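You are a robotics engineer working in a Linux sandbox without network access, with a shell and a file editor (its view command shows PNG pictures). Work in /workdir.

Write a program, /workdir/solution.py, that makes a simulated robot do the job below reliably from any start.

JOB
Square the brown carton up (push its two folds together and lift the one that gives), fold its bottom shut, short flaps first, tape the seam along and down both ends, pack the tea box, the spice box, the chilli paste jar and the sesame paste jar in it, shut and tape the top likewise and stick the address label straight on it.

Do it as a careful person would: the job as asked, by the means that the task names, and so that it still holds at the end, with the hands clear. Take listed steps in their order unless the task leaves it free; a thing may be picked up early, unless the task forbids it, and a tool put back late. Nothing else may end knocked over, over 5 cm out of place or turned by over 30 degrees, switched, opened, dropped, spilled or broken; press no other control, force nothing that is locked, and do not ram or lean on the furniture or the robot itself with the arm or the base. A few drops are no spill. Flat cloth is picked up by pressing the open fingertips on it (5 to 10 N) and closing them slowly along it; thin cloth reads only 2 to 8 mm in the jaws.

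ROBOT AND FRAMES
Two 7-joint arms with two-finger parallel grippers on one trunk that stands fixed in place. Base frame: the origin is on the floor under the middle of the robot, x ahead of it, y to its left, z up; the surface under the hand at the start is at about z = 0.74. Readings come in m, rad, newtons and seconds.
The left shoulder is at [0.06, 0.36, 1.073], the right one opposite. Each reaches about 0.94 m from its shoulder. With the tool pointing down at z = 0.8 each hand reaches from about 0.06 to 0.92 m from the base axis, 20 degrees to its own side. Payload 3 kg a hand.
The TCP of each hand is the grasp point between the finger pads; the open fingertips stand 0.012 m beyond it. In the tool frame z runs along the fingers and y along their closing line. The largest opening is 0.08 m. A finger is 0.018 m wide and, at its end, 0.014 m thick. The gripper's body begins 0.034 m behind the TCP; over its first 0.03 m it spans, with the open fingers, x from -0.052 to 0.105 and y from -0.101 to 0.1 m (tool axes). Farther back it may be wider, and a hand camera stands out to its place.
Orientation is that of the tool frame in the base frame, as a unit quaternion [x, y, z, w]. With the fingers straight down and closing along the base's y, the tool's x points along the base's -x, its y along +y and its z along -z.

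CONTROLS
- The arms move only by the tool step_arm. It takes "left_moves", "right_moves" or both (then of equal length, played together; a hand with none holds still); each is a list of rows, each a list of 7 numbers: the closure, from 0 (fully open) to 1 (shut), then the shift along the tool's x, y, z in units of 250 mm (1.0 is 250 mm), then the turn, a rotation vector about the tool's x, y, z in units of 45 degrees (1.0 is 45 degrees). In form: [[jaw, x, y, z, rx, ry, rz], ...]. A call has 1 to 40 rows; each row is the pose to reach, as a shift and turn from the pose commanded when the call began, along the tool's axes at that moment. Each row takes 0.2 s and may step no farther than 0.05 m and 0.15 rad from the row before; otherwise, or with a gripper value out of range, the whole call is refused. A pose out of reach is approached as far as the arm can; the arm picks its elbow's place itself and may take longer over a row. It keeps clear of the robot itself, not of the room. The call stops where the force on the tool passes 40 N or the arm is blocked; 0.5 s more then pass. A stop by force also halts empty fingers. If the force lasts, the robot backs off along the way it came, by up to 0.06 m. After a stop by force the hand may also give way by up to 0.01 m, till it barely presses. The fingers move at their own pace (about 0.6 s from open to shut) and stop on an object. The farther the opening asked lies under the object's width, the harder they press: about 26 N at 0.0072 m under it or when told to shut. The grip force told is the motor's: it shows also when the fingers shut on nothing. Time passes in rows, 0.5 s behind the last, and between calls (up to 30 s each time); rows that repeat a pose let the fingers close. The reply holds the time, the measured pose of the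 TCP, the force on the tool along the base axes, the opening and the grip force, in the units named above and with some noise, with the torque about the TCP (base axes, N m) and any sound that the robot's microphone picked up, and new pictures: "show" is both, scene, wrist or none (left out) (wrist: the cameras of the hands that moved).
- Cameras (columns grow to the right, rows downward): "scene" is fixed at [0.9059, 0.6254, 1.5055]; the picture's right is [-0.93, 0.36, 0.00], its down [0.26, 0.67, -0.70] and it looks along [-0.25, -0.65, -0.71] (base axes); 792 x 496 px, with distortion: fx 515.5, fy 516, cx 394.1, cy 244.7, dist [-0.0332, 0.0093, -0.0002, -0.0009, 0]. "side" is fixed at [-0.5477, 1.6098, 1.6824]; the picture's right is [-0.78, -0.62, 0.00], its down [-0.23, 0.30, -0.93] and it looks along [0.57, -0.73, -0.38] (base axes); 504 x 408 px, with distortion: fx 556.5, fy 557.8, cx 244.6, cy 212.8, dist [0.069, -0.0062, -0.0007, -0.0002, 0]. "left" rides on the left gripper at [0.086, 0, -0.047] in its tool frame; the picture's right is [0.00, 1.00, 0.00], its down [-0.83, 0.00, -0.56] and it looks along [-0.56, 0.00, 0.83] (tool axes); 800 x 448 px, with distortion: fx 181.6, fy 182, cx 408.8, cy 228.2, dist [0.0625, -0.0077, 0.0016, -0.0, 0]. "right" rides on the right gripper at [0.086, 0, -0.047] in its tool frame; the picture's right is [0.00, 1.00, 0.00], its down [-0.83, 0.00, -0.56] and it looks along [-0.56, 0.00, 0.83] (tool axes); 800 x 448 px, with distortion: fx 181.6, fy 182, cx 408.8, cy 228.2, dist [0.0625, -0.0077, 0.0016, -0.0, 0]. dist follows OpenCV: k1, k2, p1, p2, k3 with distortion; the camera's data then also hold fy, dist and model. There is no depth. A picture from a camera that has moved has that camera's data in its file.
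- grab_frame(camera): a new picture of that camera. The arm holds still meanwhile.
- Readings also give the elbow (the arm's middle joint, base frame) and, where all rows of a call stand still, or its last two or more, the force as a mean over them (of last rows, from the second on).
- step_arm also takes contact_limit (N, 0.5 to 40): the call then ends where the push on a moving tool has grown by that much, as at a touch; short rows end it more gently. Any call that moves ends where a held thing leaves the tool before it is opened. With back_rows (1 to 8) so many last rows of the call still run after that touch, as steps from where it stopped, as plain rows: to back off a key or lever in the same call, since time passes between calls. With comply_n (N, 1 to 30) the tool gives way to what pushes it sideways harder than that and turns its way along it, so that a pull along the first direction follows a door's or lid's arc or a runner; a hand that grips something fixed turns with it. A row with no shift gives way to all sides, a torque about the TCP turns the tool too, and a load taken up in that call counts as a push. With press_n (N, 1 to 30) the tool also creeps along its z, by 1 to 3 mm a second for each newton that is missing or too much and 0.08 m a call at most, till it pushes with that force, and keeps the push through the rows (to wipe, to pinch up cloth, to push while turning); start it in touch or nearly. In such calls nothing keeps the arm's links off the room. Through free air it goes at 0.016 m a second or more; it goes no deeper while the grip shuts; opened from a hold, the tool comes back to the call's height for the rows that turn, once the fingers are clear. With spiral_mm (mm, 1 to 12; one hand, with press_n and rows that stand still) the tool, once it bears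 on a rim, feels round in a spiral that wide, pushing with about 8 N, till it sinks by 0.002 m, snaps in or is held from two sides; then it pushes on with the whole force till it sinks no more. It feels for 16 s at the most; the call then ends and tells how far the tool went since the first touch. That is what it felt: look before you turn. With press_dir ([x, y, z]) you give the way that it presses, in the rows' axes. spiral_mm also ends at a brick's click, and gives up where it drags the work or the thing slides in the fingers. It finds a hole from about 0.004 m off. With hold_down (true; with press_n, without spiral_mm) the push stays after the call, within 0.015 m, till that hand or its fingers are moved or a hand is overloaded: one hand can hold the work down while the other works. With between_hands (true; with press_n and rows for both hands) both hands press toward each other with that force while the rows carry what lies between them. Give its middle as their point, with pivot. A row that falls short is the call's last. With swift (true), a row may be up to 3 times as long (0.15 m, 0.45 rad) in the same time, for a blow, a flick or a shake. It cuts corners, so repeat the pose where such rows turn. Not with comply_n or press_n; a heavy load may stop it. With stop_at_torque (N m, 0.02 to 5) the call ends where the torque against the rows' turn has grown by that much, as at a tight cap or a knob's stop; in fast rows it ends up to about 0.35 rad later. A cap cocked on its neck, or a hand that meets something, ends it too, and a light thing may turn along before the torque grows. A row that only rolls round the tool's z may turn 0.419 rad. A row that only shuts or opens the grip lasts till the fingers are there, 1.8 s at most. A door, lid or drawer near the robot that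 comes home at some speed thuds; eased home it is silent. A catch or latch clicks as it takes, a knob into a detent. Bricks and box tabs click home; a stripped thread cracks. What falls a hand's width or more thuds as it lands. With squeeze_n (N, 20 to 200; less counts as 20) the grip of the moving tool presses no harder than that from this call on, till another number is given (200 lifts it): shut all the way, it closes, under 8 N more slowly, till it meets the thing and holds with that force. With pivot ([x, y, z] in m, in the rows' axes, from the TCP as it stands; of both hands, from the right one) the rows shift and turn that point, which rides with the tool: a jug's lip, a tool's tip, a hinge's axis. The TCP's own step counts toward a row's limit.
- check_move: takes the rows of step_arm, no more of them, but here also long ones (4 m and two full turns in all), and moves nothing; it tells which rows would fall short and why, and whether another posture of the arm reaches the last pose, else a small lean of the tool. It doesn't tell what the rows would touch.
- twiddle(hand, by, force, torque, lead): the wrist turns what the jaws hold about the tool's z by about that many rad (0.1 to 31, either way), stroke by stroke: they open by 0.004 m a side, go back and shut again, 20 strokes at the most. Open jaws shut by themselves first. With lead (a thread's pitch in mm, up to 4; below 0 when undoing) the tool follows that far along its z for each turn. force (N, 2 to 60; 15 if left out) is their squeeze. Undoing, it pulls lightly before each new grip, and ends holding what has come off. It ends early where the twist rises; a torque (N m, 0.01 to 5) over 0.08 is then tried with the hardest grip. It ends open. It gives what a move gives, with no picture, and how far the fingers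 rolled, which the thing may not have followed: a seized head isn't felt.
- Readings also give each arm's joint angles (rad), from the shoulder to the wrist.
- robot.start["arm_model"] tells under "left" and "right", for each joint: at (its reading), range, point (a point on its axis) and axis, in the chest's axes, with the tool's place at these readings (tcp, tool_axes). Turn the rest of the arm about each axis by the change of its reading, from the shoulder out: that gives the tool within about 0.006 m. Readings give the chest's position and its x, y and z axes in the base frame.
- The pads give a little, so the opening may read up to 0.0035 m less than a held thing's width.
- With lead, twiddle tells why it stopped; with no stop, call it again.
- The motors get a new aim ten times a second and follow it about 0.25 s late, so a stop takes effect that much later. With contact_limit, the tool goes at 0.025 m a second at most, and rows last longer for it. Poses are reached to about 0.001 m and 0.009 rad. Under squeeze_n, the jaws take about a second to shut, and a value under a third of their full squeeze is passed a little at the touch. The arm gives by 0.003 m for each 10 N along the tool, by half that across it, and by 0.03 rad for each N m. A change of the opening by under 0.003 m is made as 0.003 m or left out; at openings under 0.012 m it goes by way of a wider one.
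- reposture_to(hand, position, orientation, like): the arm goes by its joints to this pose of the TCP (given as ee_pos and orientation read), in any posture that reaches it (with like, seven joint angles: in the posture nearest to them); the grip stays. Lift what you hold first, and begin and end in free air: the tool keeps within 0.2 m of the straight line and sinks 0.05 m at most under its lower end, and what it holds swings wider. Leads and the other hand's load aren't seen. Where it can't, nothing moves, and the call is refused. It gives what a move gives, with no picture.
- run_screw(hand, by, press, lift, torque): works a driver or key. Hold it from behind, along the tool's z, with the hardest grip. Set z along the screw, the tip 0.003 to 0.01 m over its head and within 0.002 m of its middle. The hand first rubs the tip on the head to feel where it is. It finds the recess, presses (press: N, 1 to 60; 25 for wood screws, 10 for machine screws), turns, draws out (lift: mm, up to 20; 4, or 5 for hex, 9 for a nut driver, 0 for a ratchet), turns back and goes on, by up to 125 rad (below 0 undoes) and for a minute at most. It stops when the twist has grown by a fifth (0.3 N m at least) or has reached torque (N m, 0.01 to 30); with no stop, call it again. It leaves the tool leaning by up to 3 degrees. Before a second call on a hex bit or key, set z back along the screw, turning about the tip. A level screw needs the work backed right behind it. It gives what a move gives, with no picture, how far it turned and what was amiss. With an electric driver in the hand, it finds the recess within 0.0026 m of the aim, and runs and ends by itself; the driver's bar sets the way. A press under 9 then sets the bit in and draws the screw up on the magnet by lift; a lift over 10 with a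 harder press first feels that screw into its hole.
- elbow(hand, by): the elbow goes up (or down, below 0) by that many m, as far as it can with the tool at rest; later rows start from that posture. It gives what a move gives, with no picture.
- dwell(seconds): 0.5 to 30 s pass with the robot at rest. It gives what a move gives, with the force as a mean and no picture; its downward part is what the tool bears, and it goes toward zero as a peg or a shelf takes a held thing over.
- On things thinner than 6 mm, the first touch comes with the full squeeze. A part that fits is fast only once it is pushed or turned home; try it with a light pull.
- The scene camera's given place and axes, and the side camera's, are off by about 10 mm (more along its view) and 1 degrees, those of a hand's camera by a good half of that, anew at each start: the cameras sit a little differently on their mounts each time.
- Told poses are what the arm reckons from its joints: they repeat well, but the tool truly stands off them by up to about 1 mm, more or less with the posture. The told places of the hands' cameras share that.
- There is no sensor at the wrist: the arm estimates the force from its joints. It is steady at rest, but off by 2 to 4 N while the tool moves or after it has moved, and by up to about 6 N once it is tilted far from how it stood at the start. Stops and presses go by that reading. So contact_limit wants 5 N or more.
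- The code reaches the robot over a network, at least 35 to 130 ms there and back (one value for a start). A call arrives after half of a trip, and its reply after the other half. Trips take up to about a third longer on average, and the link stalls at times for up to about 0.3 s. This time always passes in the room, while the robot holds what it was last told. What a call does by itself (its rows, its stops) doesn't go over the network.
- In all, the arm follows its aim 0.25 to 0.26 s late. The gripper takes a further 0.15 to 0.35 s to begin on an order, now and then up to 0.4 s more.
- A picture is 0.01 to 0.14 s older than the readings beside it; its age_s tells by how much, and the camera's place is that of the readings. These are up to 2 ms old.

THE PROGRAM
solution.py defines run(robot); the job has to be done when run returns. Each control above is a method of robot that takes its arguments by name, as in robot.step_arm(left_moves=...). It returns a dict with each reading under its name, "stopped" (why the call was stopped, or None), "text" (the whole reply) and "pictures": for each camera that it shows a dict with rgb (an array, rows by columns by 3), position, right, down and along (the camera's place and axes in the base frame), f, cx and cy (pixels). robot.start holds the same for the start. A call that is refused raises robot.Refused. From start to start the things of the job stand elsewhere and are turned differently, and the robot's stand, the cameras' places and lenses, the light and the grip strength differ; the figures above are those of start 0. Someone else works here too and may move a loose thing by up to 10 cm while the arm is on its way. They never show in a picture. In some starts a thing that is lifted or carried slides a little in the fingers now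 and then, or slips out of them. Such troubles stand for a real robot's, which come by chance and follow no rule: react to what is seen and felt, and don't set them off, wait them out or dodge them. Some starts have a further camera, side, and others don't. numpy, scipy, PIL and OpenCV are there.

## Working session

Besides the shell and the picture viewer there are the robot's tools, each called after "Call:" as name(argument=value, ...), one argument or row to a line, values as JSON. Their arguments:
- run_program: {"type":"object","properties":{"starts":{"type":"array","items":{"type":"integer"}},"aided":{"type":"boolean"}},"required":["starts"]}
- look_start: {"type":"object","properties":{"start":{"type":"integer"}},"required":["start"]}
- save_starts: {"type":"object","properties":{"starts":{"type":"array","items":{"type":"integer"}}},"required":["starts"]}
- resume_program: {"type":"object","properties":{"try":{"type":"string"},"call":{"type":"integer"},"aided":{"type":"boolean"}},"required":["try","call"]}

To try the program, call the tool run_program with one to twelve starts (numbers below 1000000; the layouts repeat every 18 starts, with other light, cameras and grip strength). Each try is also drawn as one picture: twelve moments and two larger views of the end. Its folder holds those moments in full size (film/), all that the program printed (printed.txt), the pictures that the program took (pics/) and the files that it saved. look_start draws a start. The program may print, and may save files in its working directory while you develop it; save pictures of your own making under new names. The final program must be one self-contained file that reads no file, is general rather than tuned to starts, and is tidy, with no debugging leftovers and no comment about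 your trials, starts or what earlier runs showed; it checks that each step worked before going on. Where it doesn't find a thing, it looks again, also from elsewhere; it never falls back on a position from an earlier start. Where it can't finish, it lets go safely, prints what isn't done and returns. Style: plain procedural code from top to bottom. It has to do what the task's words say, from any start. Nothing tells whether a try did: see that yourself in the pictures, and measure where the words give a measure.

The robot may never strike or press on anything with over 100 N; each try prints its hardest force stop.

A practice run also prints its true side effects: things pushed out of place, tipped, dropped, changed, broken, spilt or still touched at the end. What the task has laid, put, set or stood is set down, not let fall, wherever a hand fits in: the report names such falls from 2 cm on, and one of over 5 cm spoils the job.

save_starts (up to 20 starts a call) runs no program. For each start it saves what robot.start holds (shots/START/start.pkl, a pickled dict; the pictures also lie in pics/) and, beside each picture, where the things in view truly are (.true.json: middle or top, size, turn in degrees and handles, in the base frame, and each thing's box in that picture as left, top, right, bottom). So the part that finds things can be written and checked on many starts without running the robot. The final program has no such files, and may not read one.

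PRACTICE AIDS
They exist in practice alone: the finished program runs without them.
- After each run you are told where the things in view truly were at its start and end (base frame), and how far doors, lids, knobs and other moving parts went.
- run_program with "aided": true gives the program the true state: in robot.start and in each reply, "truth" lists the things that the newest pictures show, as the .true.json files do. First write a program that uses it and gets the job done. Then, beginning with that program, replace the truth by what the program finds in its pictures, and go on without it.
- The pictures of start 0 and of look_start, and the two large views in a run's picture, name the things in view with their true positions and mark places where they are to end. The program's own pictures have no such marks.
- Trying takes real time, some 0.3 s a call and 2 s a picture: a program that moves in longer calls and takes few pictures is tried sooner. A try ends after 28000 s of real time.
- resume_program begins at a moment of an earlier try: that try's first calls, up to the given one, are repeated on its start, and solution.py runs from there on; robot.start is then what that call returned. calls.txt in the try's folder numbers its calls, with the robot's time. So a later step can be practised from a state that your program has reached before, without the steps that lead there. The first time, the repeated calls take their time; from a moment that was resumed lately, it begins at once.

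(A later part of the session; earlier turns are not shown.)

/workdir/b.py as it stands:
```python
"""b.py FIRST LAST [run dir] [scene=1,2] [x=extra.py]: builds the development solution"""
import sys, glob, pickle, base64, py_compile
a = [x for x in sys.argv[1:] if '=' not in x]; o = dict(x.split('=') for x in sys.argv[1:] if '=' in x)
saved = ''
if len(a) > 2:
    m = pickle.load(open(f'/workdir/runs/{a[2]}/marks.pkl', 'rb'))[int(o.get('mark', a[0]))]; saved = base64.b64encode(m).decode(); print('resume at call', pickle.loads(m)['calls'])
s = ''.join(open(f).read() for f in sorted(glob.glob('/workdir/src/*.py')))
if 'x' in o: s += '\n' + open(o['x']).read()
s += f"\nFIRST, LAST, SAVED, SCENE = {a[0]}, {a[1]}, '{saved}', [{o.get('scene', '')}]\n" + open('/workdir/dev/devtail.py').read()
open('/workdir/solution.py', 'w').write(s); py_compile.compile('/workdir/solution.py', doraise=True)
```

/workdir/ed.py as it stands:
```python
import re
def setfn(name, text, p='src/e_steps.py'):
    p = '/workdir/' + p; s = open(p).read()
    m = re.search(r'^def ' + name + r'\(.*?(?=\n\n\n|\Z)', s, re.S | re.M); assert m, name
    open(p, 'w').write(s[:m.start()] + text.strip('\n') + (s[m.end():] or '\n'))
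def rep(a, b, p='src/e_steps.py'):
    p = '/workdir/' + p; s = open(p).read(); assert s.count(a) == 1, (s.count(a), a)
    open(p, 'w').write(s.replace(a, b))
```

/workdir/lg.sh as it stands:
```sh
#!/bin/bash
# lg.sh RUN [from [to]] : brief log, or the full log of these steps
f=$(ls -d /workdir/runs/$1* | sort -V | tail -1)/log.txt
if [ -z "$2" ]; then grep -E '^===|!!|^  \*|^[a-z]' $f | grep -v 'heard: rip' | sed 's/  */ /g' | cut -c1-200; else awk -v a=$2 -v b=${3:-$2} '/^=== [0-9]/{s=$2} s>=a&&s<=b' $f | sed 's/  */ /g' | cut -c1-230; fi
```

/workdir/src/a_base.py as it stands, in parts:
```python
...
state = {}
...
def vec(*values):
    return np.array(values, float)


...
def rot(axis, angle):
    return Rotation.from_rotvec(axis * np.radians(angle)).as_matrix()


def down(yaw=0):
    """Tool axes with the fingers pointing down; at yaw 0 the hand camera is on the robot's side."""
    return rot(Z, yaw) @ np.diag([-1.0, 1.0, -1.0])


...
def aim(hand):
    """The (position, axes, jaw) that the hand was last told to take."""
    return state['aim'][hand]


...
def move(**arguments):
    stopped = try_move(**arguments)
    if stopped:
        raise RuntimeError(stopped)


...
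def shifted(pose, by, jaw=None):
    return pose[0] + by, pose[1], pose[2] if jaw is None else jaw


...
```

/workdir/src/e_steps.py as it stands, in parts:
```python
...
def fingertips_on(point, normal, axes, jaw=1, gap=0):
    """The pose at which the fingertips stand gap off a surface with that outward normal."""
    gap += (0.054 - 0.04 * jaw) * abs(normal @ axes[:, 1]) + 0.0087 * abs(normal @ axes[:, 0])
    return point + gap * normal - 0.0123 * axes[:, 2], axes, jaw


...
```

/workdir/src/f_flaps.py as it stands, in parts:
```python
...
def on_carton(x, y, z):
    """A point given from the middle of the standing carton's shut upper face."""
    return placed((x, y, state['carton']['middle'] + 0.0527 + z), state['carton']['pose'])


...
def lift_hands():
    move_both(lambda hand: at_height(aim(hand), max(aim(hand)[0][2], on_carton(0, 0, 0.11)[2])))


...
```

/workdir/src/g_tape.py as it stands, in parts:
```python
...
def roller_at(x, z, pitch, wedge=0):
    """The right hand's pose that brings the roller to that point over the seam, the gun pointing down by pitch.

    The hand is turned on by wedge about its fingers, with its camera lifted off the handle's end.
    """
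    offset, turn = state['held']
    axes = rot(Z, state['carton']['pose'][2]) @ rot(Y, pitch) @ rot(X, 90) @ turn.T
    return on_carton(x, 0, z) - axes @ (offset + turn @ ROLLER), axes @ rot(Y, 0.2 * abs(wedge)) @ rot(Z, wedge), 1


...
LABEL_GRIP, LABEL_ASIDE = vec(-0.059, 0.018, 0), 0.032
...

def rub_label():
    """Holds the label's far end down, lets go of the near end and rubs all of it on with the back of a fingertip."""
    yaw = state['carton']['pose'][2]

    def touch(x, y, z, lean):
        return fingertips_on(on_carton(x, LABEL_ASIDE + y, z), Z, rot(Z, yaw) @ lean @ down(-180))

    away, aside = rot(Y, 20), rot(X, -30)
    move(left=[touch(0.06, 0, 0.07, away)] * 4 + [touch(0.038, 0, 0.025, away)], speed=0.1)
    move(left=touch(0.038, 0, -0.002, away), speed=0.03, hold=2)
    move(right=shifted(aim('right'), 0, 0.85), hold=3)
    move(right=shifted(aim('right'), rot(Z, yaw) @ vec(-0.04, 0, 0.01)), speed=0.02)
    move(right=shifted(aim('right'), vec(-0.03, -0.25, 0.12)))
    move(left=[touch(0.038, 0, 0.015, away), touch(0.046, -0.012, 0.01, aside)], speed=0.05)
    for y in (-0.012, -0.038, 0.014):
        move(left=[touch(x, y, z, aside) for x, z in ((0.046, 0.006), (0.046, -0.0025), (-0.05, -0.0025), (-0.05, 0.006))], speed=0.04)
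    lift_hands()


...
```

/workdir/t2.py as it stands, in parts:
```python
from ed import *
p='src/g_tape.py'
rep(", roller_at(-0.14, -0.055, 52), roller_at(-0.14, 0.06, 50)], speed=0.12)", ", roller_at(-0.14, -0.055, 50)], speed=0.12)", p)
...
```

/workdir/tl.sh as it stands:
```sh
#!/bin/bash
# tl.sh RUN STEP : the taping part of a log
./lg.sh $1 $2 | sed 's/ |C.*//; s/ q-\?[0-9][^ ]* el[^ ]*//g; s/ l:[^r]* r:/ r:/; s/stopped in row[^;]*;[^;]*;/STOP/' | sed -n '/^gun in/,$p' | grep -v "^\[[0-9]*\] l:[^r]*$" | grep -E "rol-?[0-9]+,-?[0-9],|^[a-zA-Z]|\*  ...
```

```bash
cd /workdir && echo 062; ./tl.sh 062 18; echo 058; ./tl.sh 058_start26 8; echo 059; ./tl.sh 059 18
```

```text
062
gun in hand [-0. 0.7 3.4] 0.65
[323] F-0,-1,-6 w22 !!rol136,-0,41 T0.16 a0.0 
[324] F-0,-2,-4 w22 !!rol131,1,-54 T0.12 a-0.2 
[326] F1,-2,-5 w22 !!rol124,0,-54 T0.22 a-0.2 
[327] e3,-2,2 F4,-1,-5 w27 !!rip, snap, rip; rol82,14,-35 T-0.60 a-1.7 
[330] F0,-1,-5 w22 !!snap, rip, rip; rol103,0,24 T0.25 a0.0 
[331] e0,-1,14 F0,-1,-3 w22 !!rip; stopped in row 8 (right hand): the force on the tool changed by a
slid 5.5
[333] e-0,0,3 F1,-2,4 w22 !!rip, rip; rol35,2,11 T0.32 a-0.0 
[336] F0,-2,4 w22 !!rip, rip, rip, rip; rol-98,0,11 T-0.20 a-1.1 
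[338] e0,-0,-2 F0,-1,-4 w22 !!rol-122,-2,-8 T0.38 a0.2 
[340] e1,0,-3 F0,-1,-4 w22 !!rol-123,-1,-18 T0.32 a-0.1 
[341] e-2,0,-3 F-6,-1,-5 w28 !!rip, rip; rol-98,11,23 T0.99 a1.0 
[342] e-2,0,-2 F-6,0,-4 w28 !!rip, snap, rip; rol-97,12,-13 T0.93 a1.2 
[343] e-2,-0,-2 F-8,-2,-3 w28 !!snap; rol-81,10,-26 T0.96 a0.9 
[344] e1,0,-2 F0,-1,-6 w25 !!rol-139,-0,-57 T0.25 a-0.2 
 * gun 703,-526 -2.7 (89 87) true 702,-527,769 y-3 t0 
tape 4 4 4 4 4 6 5 6 6 6 6 6 6 6 5 6 9 8 9 10 7 7 7 7 7 7 6 7 7 6
058
gun in hand [0.5 0.9 3.4] 0.66
[100] F0,-0,-5 w22 !!rol134,-0,40 T0.14 a0.2 
[101] F-1,-1,-6 w22 !!rol130,0,-55 T0.11 a-0.1 
[103] F0,-0,-5 w22 !!rol123,0,-55 T0.07 a-0.1 
[104] e2,-1,1 F4,-1,-5 w27 !!rol79,5,-36 T-0.78 a-1.5 
[105] e3,-1,1 F6,-1,-4 w28 !!rol76,5,-36 T-0.82 a-1.8 
[106] e2,-1,1 F6,-2,-5 w28 !!rol72,5,-36 T-0.89 a-1.8 
[107] F-0,-1,-5 w22 !!rip; rol102,0,22 T0.10 a0.0 
[108] e-0,0,15 F-0,0,-2 w22 !!rip; stopped in row 7 (right hand): the force on the tool changed by a
slid 6.4
[110] e1,-0,4 F1,-0,2 w22 !!rip, rip; rol37,-0,12 T0.35 a-0.3 
[113] F1,-0,4 w22 !!rip, rip, rip, rip; rol-98,-1,11 T-0.39 a-1.1 
[115] e1,-0,-3 F-0,-1,-5 w22 !!rol-122,-0,-8 T0.38 a-0.1 
[117] e1,-0,-3 F-0,-0,-4 w22 !!rol-122,-1,-17 T0.37 a-0.5 
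[118] e-1,0,-3 F-5,1,-6 w28 !!rip; rol-94,-0,27 T1.03 a0.8 
[119] e-1,-0,-3 F-8,-1,-2 w29 !!rol-92,-1,-5 T1.06 a0.9 
[120] e-1,0,-2 F-7,-0,-3 w29 !!snap; rol-74,-1,-19 T0.91 a0.7 
[121] e0,-0,-2 F-1,-2,-6 w25 !!rol-138,-1,58 T0.24 a-0.4 
 * gun 689,-527 -4.5 (87 87) true 687,-527,769 y-5 t0 
tape 3 3 3 3 3 6 5 5 5 6 6 6 5 5 6 0 0 0 1 10 7 6 6 7 7 7 7 6 7 7
failed tape_seam:1385 < go:1617 RuntimeError: the tape has gaps
Trying again to tape the bottom: the tape has gaps.
 * gun 688,-527 -4.5 (86 89) true 687,-527,769 y-5 t0 
[149] F1,-1,-6 w22 !!rol61,1,90 T0.13 a-0.2 
gun in hand [-0. 0.6 3. ] 0.68
[152] F-1,-1,-5 w22 !!rol136,-0,40 T0.08 a-0.2 
[153] F-0,-3,-5 w22 !!rol130,1,-55 T0.15 a0.1 
[155] F-0,-1,-5 w22 !!rol123,0,-55 T0.03 a0.0 
[156] e2,-2,1 F5,-3,-5 w27 !!rol81,4,-37 T-0.77 a-1.8 
[157] e2,-1,1 F5,-2,-4 w27 !!rol77,5,-37 T-0.84 a-1.8 
[158] e2,-1,2 F6,-2,-5 w28 !!rol74,5,-36 T-0.80 a-1.9 
[159] F-0,-2,-5 w22 !!rip, rip; rol102,0,23 T0.16 a-0.1 
[160] e-0,0,15 F1,0,-1 w22 !!rip; stopped in row 7 (right hand): the force on the tool changed by as
slid 6.5
[162] e0,-0,3 F1,-2,3 w22 !!rip, rip; rol35,0,12 T0.23 a0.1 
[165] e0,-1,2 F1,-1,4 w22 !!rip, rip, rip, rip; rol-101,-1,10 T-0.14 a-0.4 
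[167] F0,-2,-4 w22 !!rol-123,-1,-7 T0.27 a0.2 
[169] e-0,-2,-1 F1,-1,-4 w22 !!rol-123,-2,-17 T0.31 a-0.1 
[170] e-2,-0,-2 F-7,-1,-3 w28 !!rip; rol-96,0,27 T1.01 a1.0 
[171] e-2,-0,-1 F-8,-0,-3 w29 !!rip; rol-94,-0,-4 T0.98 a1.2 
[172] e-2,-1,-1 F-6,0,-3 w29 !!snap; rol-76,-1,-18 T0.93 a0.9 
[173] F0,-2,-6 w25 !!rol-139,-1,60 T0.16 a-0.3 
 * gun 696,-526 -3.5 (87 86) true 695,-527,769 y-4 t0 
tape 3 3 3 3 4 6 6 5 5 5 6 6 5 6 5 9 8 9 9 9 7 6 6 7 7 6 7 6 6 6
059
gun in hand [-0.3 0.9 3.5] 0.67
[331] e-1,0,-2 F0,-1,-4 w22 !!rol135,0,38 T0.21 a-0.1 
[332] F1,-2,-4 w22 !!rol130,-0,-56 T0.20 a-0.2 
[334] F-1,0,-5 w22 !!rol123,0,-56 T0.17 a-0.2 
[335] F5,0,-5 w27 !!rip; rol80,5,-38 T-0.64 a-1.6 
[336] F6,-1,-5 w28 !!rol77,5,-38 T-0.71 a-1.8 
[337] F0,-1,-5 w27 !!snap, rip, rip; rol101,-1,22 T0.11 a0.1 
[338] F1,-1,-4 w27 !!rol101,-0,2 T0.28 a0.0 
failed press_seam:1341 < roll_tape:1365 < tape_seam:1408 < go:1656 RuntimeError: the roller does not
crashed RuntimeError: the roller does not meet the seam
```

```bash
cd /workdir && cat > /tmp/e.py <<'EOF'
from ed import *
G='src/g_tape.py'
rep("""    The hand is turned on by wedge about its fingers, with its camera lifted off the handle's end.
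""", """    The hand is turned on by wedge about its fingers.
""", G)
rep("axes @ rot(Y, 0.2 * abs(wedge)) @ rot(Z, wedge), 1", "axes @ rot(Z, wedge), 1", G)
setfn('rub_label', '''def press_label():
    """Holds the label's far end down, lets go of the near end and dabs all of it on, as rubbing would drag the carton."""
    yaw = state['carton']['pose'][2]

    def touch(x, y, z, lean=0):
        return fingertips_on(on_carton(x, LABEL_ASIDE + y, z), Z, rot(Z, yaw) @ rot(Y, lean) @ down(-180))

    move(left=[touch(0.06, 0, 0.07, 20)] * 4 + [touch(0.038, 0, 0.025, 20)], speed=0.1)
    move(left=touch(0.038, 0, -0.002, 20), speed=0.03, hold=2)
    move(right=shifted(aim('right'), 0, 0.85), hold=3)
    move(right=shifted(aim('right'), rot(Z, yaw) @ vec(-0.04, 0, 0.01)), speed=0.02)
    move(right=shifted(aim('right'), vec(-0.03, -0.25, 0.12)))
    dabs = [(x, y) for x in np.linspace(0.047, -0.047, 6) for y in (-0.022, 0.022)]
    move(left=[touch(0.038, 0, 0.012, 20)] + [touch(x, y, z) for x, y in dabs for z in (0.008, 0.002, -0.002, -0.002, 0.008)], speed=0.1)
    lift_hands()
''', G)
rep("    rub_label()\n", "    press_label()\n", G)
EOF
python3 - <<'EOF'
import sys; sys.path.insert(0,'/workdir'); exec(open('/tmp/e.py').read())
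EOF
python3 b.py 0 19; cat src/b_cam.py src/c_see.py src/d_things.py
```

```text
# ---------------------------------------------------------------- hand cameras

def block(low, high):
    """The eight corners of an axis-parallel block."""
    return np.array([[x, y, z] for x in (low[0], high[0]) for y in (low[1], high[1]) for z in (low[2], high[2])])


def drum(x, y, radius, low, high):
    """Points on the two rims of an upright cylinder."""
    return np.array([[x + radius * cos(a), y + radius * sin(a), z] for a in range(0, 360, 15) for z in (low, high)])


def hand_solids(hand):
    """Generous convex solids around the fingers, the gripper's body, the camera, the wrist and a held good."""
    position, axes = measured(hand)
    half = opening(hand) / 2
    finger = np.vstack([block((-0.012, half - 0.003, 0.015), (0.012, half + 0.018, -0.01)),
                        block((-0.014, half - 0.003, -0.025), (0.014, half + 0.03, -0.04))])
    solids = [finger, finger * [1, -1, 1], block((-0.055, -0.105, -0.036), (0.034, 0.105, -0.13)),
              block((0.1, -0.03, -0.05), (0.12, 0.03, -0.12)), drum(0, 0, 0.06, -0.11, -0.28)]
    if hand == 'left' and aim(hand)[2] == 1:
        solids.append(block((-0.04, -half - 0.004, -0.02), (0.04, half + 0.004, 0.07)))
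    return [position + solid @ axes.T for solid in solids]


def camera(view):
    """Place and axes (right, down, along) of a view, corrected for how the camera sits on its mount."""
    error = state['mount'][view['hand']]
    return view['place'] + view['axes'] @ error[:3], view['axes'] @ Rotation.from_rotvec(error[3:]).as_matrix()


def project(view, points):
    local = (points - view['camera'][0]) @ view['camera'][1]
    return local[..., :2] / np.maximum(local[..., 2:], 0.004) * view['focal'] + view['centre']


def draw(view, solids):
    """Mask of the pixels that the convex solids cover."""
    mask = np.zeros(view['rgb'].shape[:2], np.uint8)
    for solid in solids:
        if ((solid - view['camera'][0]) @ view['camera'][1][:, 2]).min() > 0.004:
            cv2.fillConvexPoly(mask, cv2.convexHull(np.int32(project(view, solid) * 16)), 1, shift=4)
    return mask > 0


def update_view(view):
    view['camera'] = camera(view)
    view['clear'] = view['covered'] & ~draw(view, view['hands'])


def take_views(hands):
    """The undistorted pictures of these hands' cameras from the last reply, with the hands masked."""
    views = []
    for hand in hands:
        picture = state['reply']['pictures'][hand]
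        lens = np.array([[picture['f'], 0, picture['cx']], [0, picture.get('fy', picture['f']), picture['cy']], [0, 0, 1]])
        size = picture['rgb'].shape[1::-1]
        u, v = cv2.initUndistortRectifyMap(lens, vec(*picture.get('dist', [0] * 5)), None, lens, size, cv2.CV_32FC1)
        axes = Rotation.from_matrix(np.column_stack([picture[key] for key in ('right', 'down', 'along')])).as_matrix()
        views.append(dict(hand=hand, place=vec(*picture['position']), axes=axes, focal=np.diag(lens)[:2],
                          centre=lens[:2, 2], rgb=cv2.remap(np.ascontiguousarray(picture['rgb']), u, v, cv2.INTER_CUBIC),
                          covered=(u > 1) & (v > 2) & (u < size[0] - 2) & (v < size[1] - 2),
                          hands=[solid for each in HANDS if each in (hand, 'left') or aim(each)[2] < 1
                                 for solid in hand_solids(each)]))
        update_view(views[-1])
    return views


def look(**poses):
    """Moves the named hands to these poses and returns their views."""
    move(**{hand: route(hand, within_reach(hand, pose)) for hand, pose in poses.items()}, hold=1, show='wrist')
    for hand in poses:
        accept_pose(hand, 0.5)
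    return take_views(poses)


def sample(view, image, points):
    """An image's values where a grid of points falls in the view."""
    pixels = np.float32(np.clip(project(view, points), -9, 9999))
    return cv2.remap(np.float32(image), pixels[..., 0], pixels[..., 1], cv2.INTER_LINEAR)


def features(view, axes):
    """Directions (camera axes) and descriptors of the features seen when the view is turned to look along axes."""
    steps = np.arange(-400, 400) / 230
    grid = np.stack([*np.meshgrid(steps, steps[100:-100]), np.ones((600, 800))], -1) @ axes.T + view['camera'][0]
    grey = np.uint8(255 * (sample(view, view['rgb'][..., 1], grid) / 255) ** 0.7)
    usable = cv2.erode(np.uint8(sample(view, view['clear'], grid) > 0.99), np.ones((13, 13), np.uint8))
    sift = cv2.SIFT_create(600, contrastThreshold=0.02, enable_precise_upscale=True)
    points = {point.pt: cv2.KeyPoint(*point.pt, point.size, 0, 0, point.octave)
              for point in sift.detect(grey, usable) if point.size < 12}
    if len(points) < 3:
        return None
    points, descriptors = sift.compute(grey, list(points.values()))
    directions = np.array([[(point.pt[0] - 400) / 230, (point.pt[1] - 300) / 230, 1] for point in points])
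    return unit(directions) @ axes.T @ view['camera'][1], descriptors


def match_features(views):
    """Features seen in two views, as arrays of both views' numbers and of both directions."""
    numbers, directions = [], []
    for tilt in (0, -55, 70):
        found = [(number, *seen) for number, view in enumerate(views) if (seen := features(view, rot(Y, tilt) @ down(90)))]
        for count, (first, rays, descriptors) in enumerate(found):
            for second, other_rays, other_descriptors in found[:count]:
                for best, runner_up in cv2.BFMatcher().knnMatch(descriptors, other_descriptors, 2):
                    if best.distance < 0.7 * runner_up.distance:
                        numbers.append((first, second))
                        directions.append((rays[best.queryIdx], other_rays[best.trainIdx]))
    return np.array(numbers), np.array(directions)


def calibrate(views, matches, flat=None):
    """Finds how both cameras sit on their mounts, and returns the places of the features.

    The two rays to a feature must meet and, where the flat carton's pose is given, its print must lie at its true height.
    """
    numbers, directions = matches
    spread = np.tile([0.005] * 3 + [0.01] * 3, 2)

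    def meet(errors):
        state['mount'] = dict(zip(HANDS, np.split(errors * spread, 2)))
        places, axes = (np.array(part)[numbers] for part in zip(*map(camera, views)))
        a, b = np.einsum('nkij,nkj->kni', axes, directions)
        base, normal = places[:, 1] - places[:, 0], np.cross(a, b)
        angles = (normal * unit(base)).sum(1) / np.sqrt(2.02 - (a * unit(base)).sum(1) ** 2 - (b * unit(base)).sum(1) ** 2)
        depth = (np.cross(base, b) * normal).sum(1) / ((normal ** 2).sum(1) + 1e-9)
        return angles, places[:, 0] + a * depth[:, None], np.linalg.norm(normal, axis=1)

    def misses(errors):
        angles, points, _ = meet(errors)
        return np.concatenate([angles, 1.5 * (points[printed, 2] - TABLE - 0.0125), errors * 0.0007])

    errors = np.concatenate([state['mount'][hand] for hand in HANDS]) / spread
    angles, points, parallax = meet(errors)
    printed = np.zeros(len(angles), bool)
    if flat is not None:
        local = (points - placed([0, -0.075, 0.0125], flat)) @ rot(Z, flat[2])
        printed = (abs(local) < [0.045, 0.08, 0.025]).all(1) & (abs(angles) < 0.004) & (parallax > 0.3)
    for scale in (0.01, 0.004, 0.002):
        errors = least_squares(misses, errors, loss='cauchy', f_scale=scale, max_nfev=30).x
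    angles, points, parallax = meet(errors)
    for view in views:
        update_view(view)
    return points[(abs(angles) < 0.003) & (parallax > 0.2)]


# ---------------------------------------------------------------- finding things

# Ranges of log(red / green), log(green / blue) and brightness, all relative to the grey table top.
# Overexposed pixels count as brightness 8.
COLOURS = {
    'brown': ((0.13, 0.33), (0.19, 0.50), (0.25, 9)),
    'green': ((-2, -0.17), (0.07, 2), (0, 9)),
    'yellow': ((0.08, 0.39), (0.58, 3), (0.4, 9)),
    'gold': ((-0.08, 0.19), (0.20, 0.80), (0.6, 9)),
    'brass': ((0.05, 0.27), (0.50, 0.95), (0.4, 9)),
    'amber': ((0.22, 0.42), (0.45, 3), (0.85, 9)),
    'glare': ((-0.15, 0.2), (-0.15, 0.8), (7, 9)),
    'red': ((0.45, 3), (-0.3, 0.4), (0.2, 9)),
    'orange': ((0.29, 0.56), (0.42, 1.2), (0.2, 9)),
    'reddish': ((0.22, 3), (-0.3, 3), (0.2, 9)),
    'yellowish': ((-0.08, 3), (0.19, 3), (0.2, 9)),
    'black': ((-0.2, 0.25), (-0.3, 0.3), (-1, 0.6)),
    'dark': ((-0.25, 0.05), (-0.3, 0.08), (-1, 0.95)),
    'white': ((-0.07, 0.09), (-0.06, 0.13), (1.15, 9)),
    'grey': ((-0.23, 0.09), (-0.15, 0.14), (0.45, 9)),
}


def balance(views):
    """Takes each camera's colour cast and brightness from the grey table ahead of the robot."""
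    state['grey'] = {}
    for hand in HANDS:
        pixels = np.vstack([view['rgb'][draw(view, [block((0.55, -0.4, TABLE), (0.75, 0.2, TABLE))]) & view['clear']]
                            for view in views if view['hand'] == hand]) + 1.0
        pixels = pixels[np.ptp(pixels, axis=1) < 0.3 * pixels.max(1)]
        state['grey'][hand] = np.median(pixels / pixels[:, 1:2], 0) * np.median(pixels[:, 1])


def likeness(view, colours):
    """For each pixel, from 0 to 1, how well it fits any of the named colours."""
    if colours not in view:
        image = cv2.GaussianBlur(np.float32(view['rgb'] / state['grey'][view['hand']]), (0, 0), 0.7) + 0.04
        brightness = np.where(view['rgb'][..., 1] > 228, 8, image.max(2))
        values = np.log(image[..., 0] / image[..., 1]), np.log(image[..., 1] / image[..., 2]), brightness
        view[colours] = np.max([np.min([np.clip(0.5 + np.minimum(value - low, high - value) / soft, 0, 1)
                                        for value, (low, high), soft in zip(values, COLOURS[name], (0.06, 0.1, 0.3))], 0)
                                for name in colours.split()], 0)
    return view[colours]


def agreement(views, colours, points):
    """The mean likeness of a grid of points over the views that see them."""
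    total = sum(sample(view, likeness(view, colours) * view['clear'], points) for view in views)
    return (total + 0.03) / (sum(sample(view, view['clear'], points) for view in views) + 0.1)


def level_grid(xs, ys, height):
    return np.stack([*np.meshgrid(xs, ys, indexing='ij'), np.full((len(xs), len(ys)), height)], -1)


def placed(points, pose):
    """Points of a thing that stands on the table at pose (x, y, yaw)."""
    return np.asarray(points) @ rot(Z, pose[2]).T + vec(pose[0], pose[1], TABLE)


def best_of(candidates):
    return max(candidates, key=lambda candidate: candidate[1])


def candidates(views, probes, around, reach, yaws, step=0.004):
    """Yields the poses within reach at which every probe (colours, points of the thing) shows its colours.

    Each comes with its score, the best first.
    """
    margin = int(max(np.linalg.norm(points[:, :2], axis=1).max() for _, points in probes) / step) + 2
    xs, ys = (around[i] + step * np.arange(-int(reach / step) - margin, int(reach / step) + margin + 1) for i in (0, 1))
    layers = {(colours, height): agreement(views, colours, level_grid(xs, ys, TABLE + height))
              for colours, points in probes for height in set(points[:, 2].round(3))}
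    size, scores = len(xs) - 2 * margin, []
    for yaw in yaws:
        score = 1
        for colours, points in probes:
            cells = np.rint(points @ rot(Z, yaw).T / step).astype(int) + margin
            score = score * sum(layers[colours, height][i:i + size, j:j + size]
                                for (i, j, _), height in zip(cells, points[:, 2].round(3))) / len(points)
        scores.append(cv2.GaussianBlur(score, (0, 0), 1) ** (1 / len(probes)))
    scores = np.array(scores)
    for _ in range(4):
        k, i, j = np.unravel_index(scores.argmax(), scores.shape)
        yield vec(xs[i + margin], ys[j + margin], yaws[k]), scores[k, i, j]
        scores[:, max(0, i - 8):i + 9, max(0, j - 8):j + 9] = 0


def search(*arguments):
    return next(candidates(*arguments))


def find_outline(view, solids, colours, span):
    """Follows the solids' outline and looks up to span pixels across it for the edge at which the colours end.

    Returns the edge points as rows (two corner numbers, share between them, normal, pixel) and how many were tried.
    """
    corners, spots, first = project(view, np.vstack(solids)), [], 0
    for solid in solids:
        hull = first + cv2.convexHull(np.float32(corners[first:first + len(solid)]), returnPoints=False)[:, 0]
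        for i, j in zip(hull, np.roll(hull, -1)):
            length = np.linalg.norm(corners[j] - corners[i])
            if 0.7 < length < 1500:
                count = int(length / 4) + 1
                spots += [(i, j, (k + 0.5) / count, *((corners[j] - corners[i])[::-1] * [1, -1] / length)) for k in range(count)]
        first += len(solid)
    if not spots:
        return np.zeros((0, 7)), 0
    spots = np.array(spots)
    middle = corners[spots[:, 0].astype(int)] * (1 - spots[:, 2:3]) + corners[spots[:, 1].astype(int)] * spots[:, 2:3]
    offsets = np.arange(-span - 4, span + 4.1, 0.5)
    line = np.float32(np.clip(middle[:, None] + offsets[:, None] * spots[:, None, 3:5], -9, 9999))
    covered, clear, like, rgb = (cv2.remap(np.float32(image), line[..., 0], line[..., 1], cv2.INTER_LINEAR)
                                 for image in (draw(view, solids), view['clear'], likeness(view, colours), view['rgb']))
    tried = (covered[:, (offsets >= 2.5) & (offsets <= 4)].max(1) < 0.5) & (clear[:, abs(offsets) < 5].min(1) > 0.9)
    ends = cv2.filter2D(like, -1, np.array([[1] * 6 + [0] * 5 + [-1] * 6]) / 6)
    slope = np.linalg.norm(cv2.filter2D(rgb, -1, np.array([[1, 2, 2, 0, -2, -2, -1]]) / 5), axis=2)
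    peak = (slope >= np.roll(slope, 1, 1)) & (slope > np.roll(slope, -1, 1)) & (abs(offsets) <= span) & (ends > 0.35)
    score = peak * ends * np.sqrt(slope) / (1 + (offsets / span) ** 2)
    found = np.flatnonzero(tried & (score.max(1) > 0))
    best = score[found].argmax(1)
    before, at, after = (slope[found, best + k] for k in (-1, 0, 1))
    shift = offsets[best] + 0.25 * (before - after) / (before - 2 * at + after - 1e-9)
    return np.column_stack([spots[found], middle[found] + shift[:, None] * spots[found, 3:5]]), tried.sum()


def fit(views, shape, colours, guess, spread, spans=(10, 6, 3, 3)):
    """Adjusts the values given to shape() till its outline lies on the edges seen.

    Returns the values and the share of the outline that the pictures confirm.
    """
    guess, spread, change, share = vec(*guess), vec(*spread), np.zeros(len(guess)), 0
    for span in spans:
        edges = [find_outline(view, shape(guess + change * spread), colours, span) for view in views]

        def misses(trial):
            points, gaps = np.vstack(shape(guess + trial * spread)), []
            for view, (edge, _) in zip(views, edges):
                a, b = project(view, points)[edge[:, :2].T.astype(int)]
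                gaps.append(((a + (b - a) * edge[:, 2:3] - edge[:, 5:]) * edge[:, 3:5]).sum(1))
            gaps = np.concatenate(gaps) * 3 / span
            return np.concatenate([trial, np.sign(gaps) * np.sqrt(np.log1p(gaps ** 2)) * span / 3])

        result = least_squares(misses, change, max_nfev=15)
        change = result.x
        share = (abs(result.fun[len(guess):]) < 1.27).sum() / max(20, sum(tried for _, tried in edges))
    return guess + change * spread, share


# Goods: length, width (across which they are gripped), height, and the colours of body, top and outline.
GOODS = {
    'tea box': (0.070, 0.048, 0.075, 'green', 'green', 'green'),
    'spice box': (0.062, 0.040, 0.070, 'yellowish', 'yellow', 'yellowish'),
    'chilli paste jar': (0.054, 0.054, 0.074, 'red', 'gold glare', 'reddish yellowish glare'),
    'sesame paste jar': (0.052, 0.052, 0.066, 'black', 'gold glare', 'black yellowish glare'),
}
FLOOR = 0.008


def good_solid(name):
    length, width, height = GOODS[name][:3]
    if length == width:
        return drum(0, 0, width / 2, 0, height)
    return block((-length / 2, -width / 2, 0), (length / 2, width / 2, height))


def find_good(views, name, around, reach):
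    """Pose of one of the goods, its length along the yaw, or None."""
    length, width, height, body, top, outline = GOODS[name]
    solid = good_solid(name)
    probes = [(top, np.vstack([solid[1::2] * [scale, scale, 1] for scale in (0.6, 0.9)])), (body, solid[1::2] * [0.7, 0.7, 0.25]),
              ('grey', drum(0, 0, 0.055, height, height)[::4])]
    for pose, score in candidates(views, probes, around, reach, [0] if length == width else range(0, 180, 10), 0.003):
        pose, share = fit(views, lambda values: [placed(solid, values)], outline, pose, (0.02, 0.02, 20),
                          (8, 5, 3, 3) if len(views) > 1 else (12, 12, 8, 5, 3, 3))
        state['note'] = score, share
        if score > 0.4 and share > 0.5:
            return pose
    return None


def find_packed(views, name, around, reach):
    """Pose of a good that stands upright in the carton, by its top, or None."""
    colours = GOODS[name][4].replace('gold', 'brass').replace('yellow', 'amber')
    top = good_solid(name)[1::2] + Z * FLOOR
    probes = [(colours, np.vstack([top * [scale, scale, 1] for scale in (0.4, 0.85)]))]
    for pose, score in candidates(views, probes, around, reach, range(0, 180, 10), 0.003):
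        pose, share = fit(views, lambda values: [placed(top, values)], colours, pose, (0.01, 0.01, 10), (8, 5, 3, 3))
        state['note'] = score, share
        if score > 0.6 and share > 0.5 and all(np.linalg.norm((pose - state['places'][other])[:2]) > 0.03 for other in state['packed']):
            return pose
    return None


def find_flat(views, around, reach):
    """Pose of the flat carton's middle; at yaw 0 its bottom flaps point at the robot."""
    inside = level_grid(np.linspace(-0.118, 0.118, 6), np.linspace(-0.173, 0.173, 8), 0.01).reshape(-1, 3)
    pose, score = search(views, [('brown', inside)], around, reach, range(-90, 90, 3))
    writing = level_grid(np.linspace(-0.02, 0.03, 20), np.linspace(-0.13, -0.02, 40), 0.0125)
    redness = [1 - agreement(views, 'brown', placed(writing, pose + [0, 0, turn])).mean() for turn in (0, 180)]
    pose[2] = wrap(pose[2] + 180 * np.argmax(redness))
    sheets = [block((-0.126, -0.03, 0), (0.126, 0.18, 0.0033)), block((-0.122, -0.18, 0.003), (0.122, -0.03, 0.006)),
              block((-0.122, 0.03, 0.007), (0.122, 0.18, 0.009)), block((-0.126, -0.18, 0.009), (0.126, 0.03, 0.0125))]
    pose, share = fit(views, lambda values: [placed(sheet, values) for sheet in sheets], 'brown', pose, (0.02, 0.02, 10))
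    state['note'] = score, share, *redness
    return pose if score > 0.6 and share > 0.4 else None


# The tape gun's handle and roll, as it lies on its side.
GUN = [np.vstack([block((-0.151, -0.028, 0.016), (-0.03, -0.006, 0.042)), block((-0.151, -0.025, 0.013), (-0.03, -0.009, 0.045))]),
       drum(0.037, 0.0095, 0.0538, 0.004, 0.054)]


def find_gun(views, around, reach):
    """Pose of the tape gun lying on its side, its roller toward the yaw."""
    probes = [('red', level_grid(np.linspace(-0.145, -0.045, 8), [-0.022, -0.012], 0.035).reshape(-1, 3)),
              ('orange', drum(0.037, 0.01, 0.047, 0.05, 0.05))]
    pose, score = search(views, probes, around, reach, range(-180, 180, 3))
    pose, share = fit(views, lambda values: [placed(part, values) for part in GUN], 'reddish yellowish', pose, (0.02, 0.02, 10))
    state['note'] = score, share
    return pose if score > 0.4 and share > 0.35 else None


LABEL = block((-0.057, -0.038, 0), (0.057, 0.038, 0))[::2]


def find_label(views, around, reach):
    """Pose of the label on its feeder, which it overhangs toward the robot."""
    probes = [('white', level_grid(np.linspace(-0.052, 0.052, 7), [-0.034, 0.034], 0.075).reshape(-1, 3)),
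              ('dark', level_grid(np.linspace(-0.02, 0.075, 5), [-0.05, 0.05], 0.07).reshape(-1, 3))]
    fits = []
    for first in range(-90, 90, 36):
        pose, score = search(views, probes, around, reach, range(first, first + 36, 6), 0.003)
        pose, share = fit(views, lambda values: [placed(LABEL + Z * 0.075, values)], 'white', pose, (0.02, 0.02, 15), (8, 6, 4, 3))
        fits.append((pose, score * share))
    pose, quality = best_of(fits)
    state['note'] = [entry[1] for entry in fits]
    return pose if quality > 0.4 else None


def find_table_edge(views, y):
    """The x at which the table begins, near this y."""
    xs = np.arange(0.2, 0.75, 0.004)
    share = agreement(views, 'grey', level_grid(xs, y + np.arange(-0.3, 0.3, 0.004), TABLE)).mean(1)
    rise = np.convolve(share, [1] * 4 + [0.0] + [-1] * 4, 'same') + np.convolve(share, [0.3] * 12 + [0] + [-0.3] * 12, 'same')
    return xs[12 + rise[12:-12].argmax()]


def find_tube(views, around):
    """Pose of the wall that the opened carton lies on, and the angle to which its short walls are raised."""
    def shape(values):
        lower, upper = vec(0, 0, 0.0017), vec(0, -0.152 * cos(values[3]), 0.0017 + 0.152 * sin(values[3]))
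        long, short = block((-0.126, -0.105, -0.0017), (0.126, 0.105, 0.0017)), block((-0.122, -0.108, 0), (0.122, 0.108, 0))
        return [placed(part, values) for part in (long + lower, long + upper, np.vstack([short + lower, short + upper]))]

    fits = []
    for raised in (85, 60, 35, 8):
        corners = np.vstack(shape((0, 0, 0, raised))[:2])[::2] - Z * TABLE
        pose, _ = search(views, [('brown', 0.9 * corners + 0.1 * corners.mean(0))], around, 0.12, around[2] + np.arange(-30, 31, 5))
        fits.append(fit(views, shape, 'brown', (*pose, raised), (0.03, 0.03, 10, 20), (14, 10, 6, 3, 3)))
        if fits[-1][1] > 0.8:
            break
    values, share = best_of(fits)
    state['note'] = (share,)
    return values if share > 0.5 else None


# Half the carton's length and width, from its middle to the middle of a wall.
LONG, SHORT = 0.1065, 0.0765
FLAPS = {'left': Y, 'right': -Y, 'far': X, 'near': -X}


def hinge(flap):
    """Distance of an upper flap's hinge from the standing carton's axis, and its height over the table."""
    long_flap = state['carton']['lengthwise'] == (flap in HANDS)
    return (SHORT if long_flap else LONG), state['carton']['middle'] + (0.051 if long_flap else 0.047)


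def carton_panels(values):
    """The standing carton's solids for (x, y, yaw, skew, sway of the flaps it stands on, four upper flap angles)."""
    middle, half = state['carton']['middle'], vec(hinge('far')[0], hinge('left')[0]) + 0.0015
    solids = [block((*-half, middle - 0.05), (*half, middle + 0.048))]
    for (flap, outward), angle in zip(FLAPS.items(), values[5:]):
        distance, height = hinge(flap)
        panels = [(height, Z * cos(angle) - outward * sin(angle))]
        if middle > 0.1:
            panels.append((2 * middle - height, unit(abs(outward) * sin(values[4]) * (distance == SHORT) - Z)))
        for level, along in panels:
            across, width = np.cross(outward, Z), LONG + SHORT - distance - 0.003
            solids.append(outward * distance + Z * level + block((0, -width, -0.0017), (0.075, width, 0.0017))
                          @ [along, across, np.cross(along, across)])
    return [placed(solid + np.outer(solid[:, 1], X) * sin(values[3]), values) for solid in solids]


def find_carton(views, moved):
    """Updates what is known of the standing carton and returns it, or None if it doesn't look as expected.

    The flaps named in moved are looked for at any angle, the others near where they were.
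    """
    carton = state['carton']
    spread = 0.02, 0.02, 8, 3, 3, *(15 if flap in moved else 3 for flap in FLAPS)

    def refined(guess):
        return fit(views, carton_panels, 'brown orange', guess, spread, (12, 8, 5, 3, 3))

    def support(guess):
        panels = carton_panels(guess)
        return sum(len(find_outline(view, panels, 'brown orange', 3)[0])
                   - (1 - likeness(view, 'brown orange')[draw(view, panels) & view['clear']]).sum() / 40 for view in views)

    shape = 0, 0, *(carton['flaps'][flap] for flap in FLAPS)
    values, share = refined((*carton['pose'], *shape))
    if share < 0.8:
        corners = np.vstack([0.85 * solid + 0.15 * solid.mean(0) for solid in carton_panels((0, 0, 0, *shape))])
        corners[:, 2] = (corners[:, 2] - TABLE).round(2)
        pose, _ = search(views, [('brown orange', corners)], carton['pose'], 0.18, carton['pose'][2] + np.arange(-75, 76, 5))
        other, other_share = refined((*pose, *shape))
        if other_share > share + 0.1:
            values, share = other, other_share
    for index in (5 + list(FLAPS).index(flap) for flap in moved):
        trials = [np.where(np.arange(9) == index, angle, values) for angle in range(-60, 85, 8)]
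        trial, points = best_of([(trial, support(trial)) for trial in trials])
        if points > support(values) + 20:
            values, share = refined(trial)
    state['note'] = (share, values[4] / 100)
    if share < 0.6:
        return None
    carton.update(pose=values[:3], skew=values[3], flaps=dict(zip(FLAPS, values[5:])))
    return carton
```

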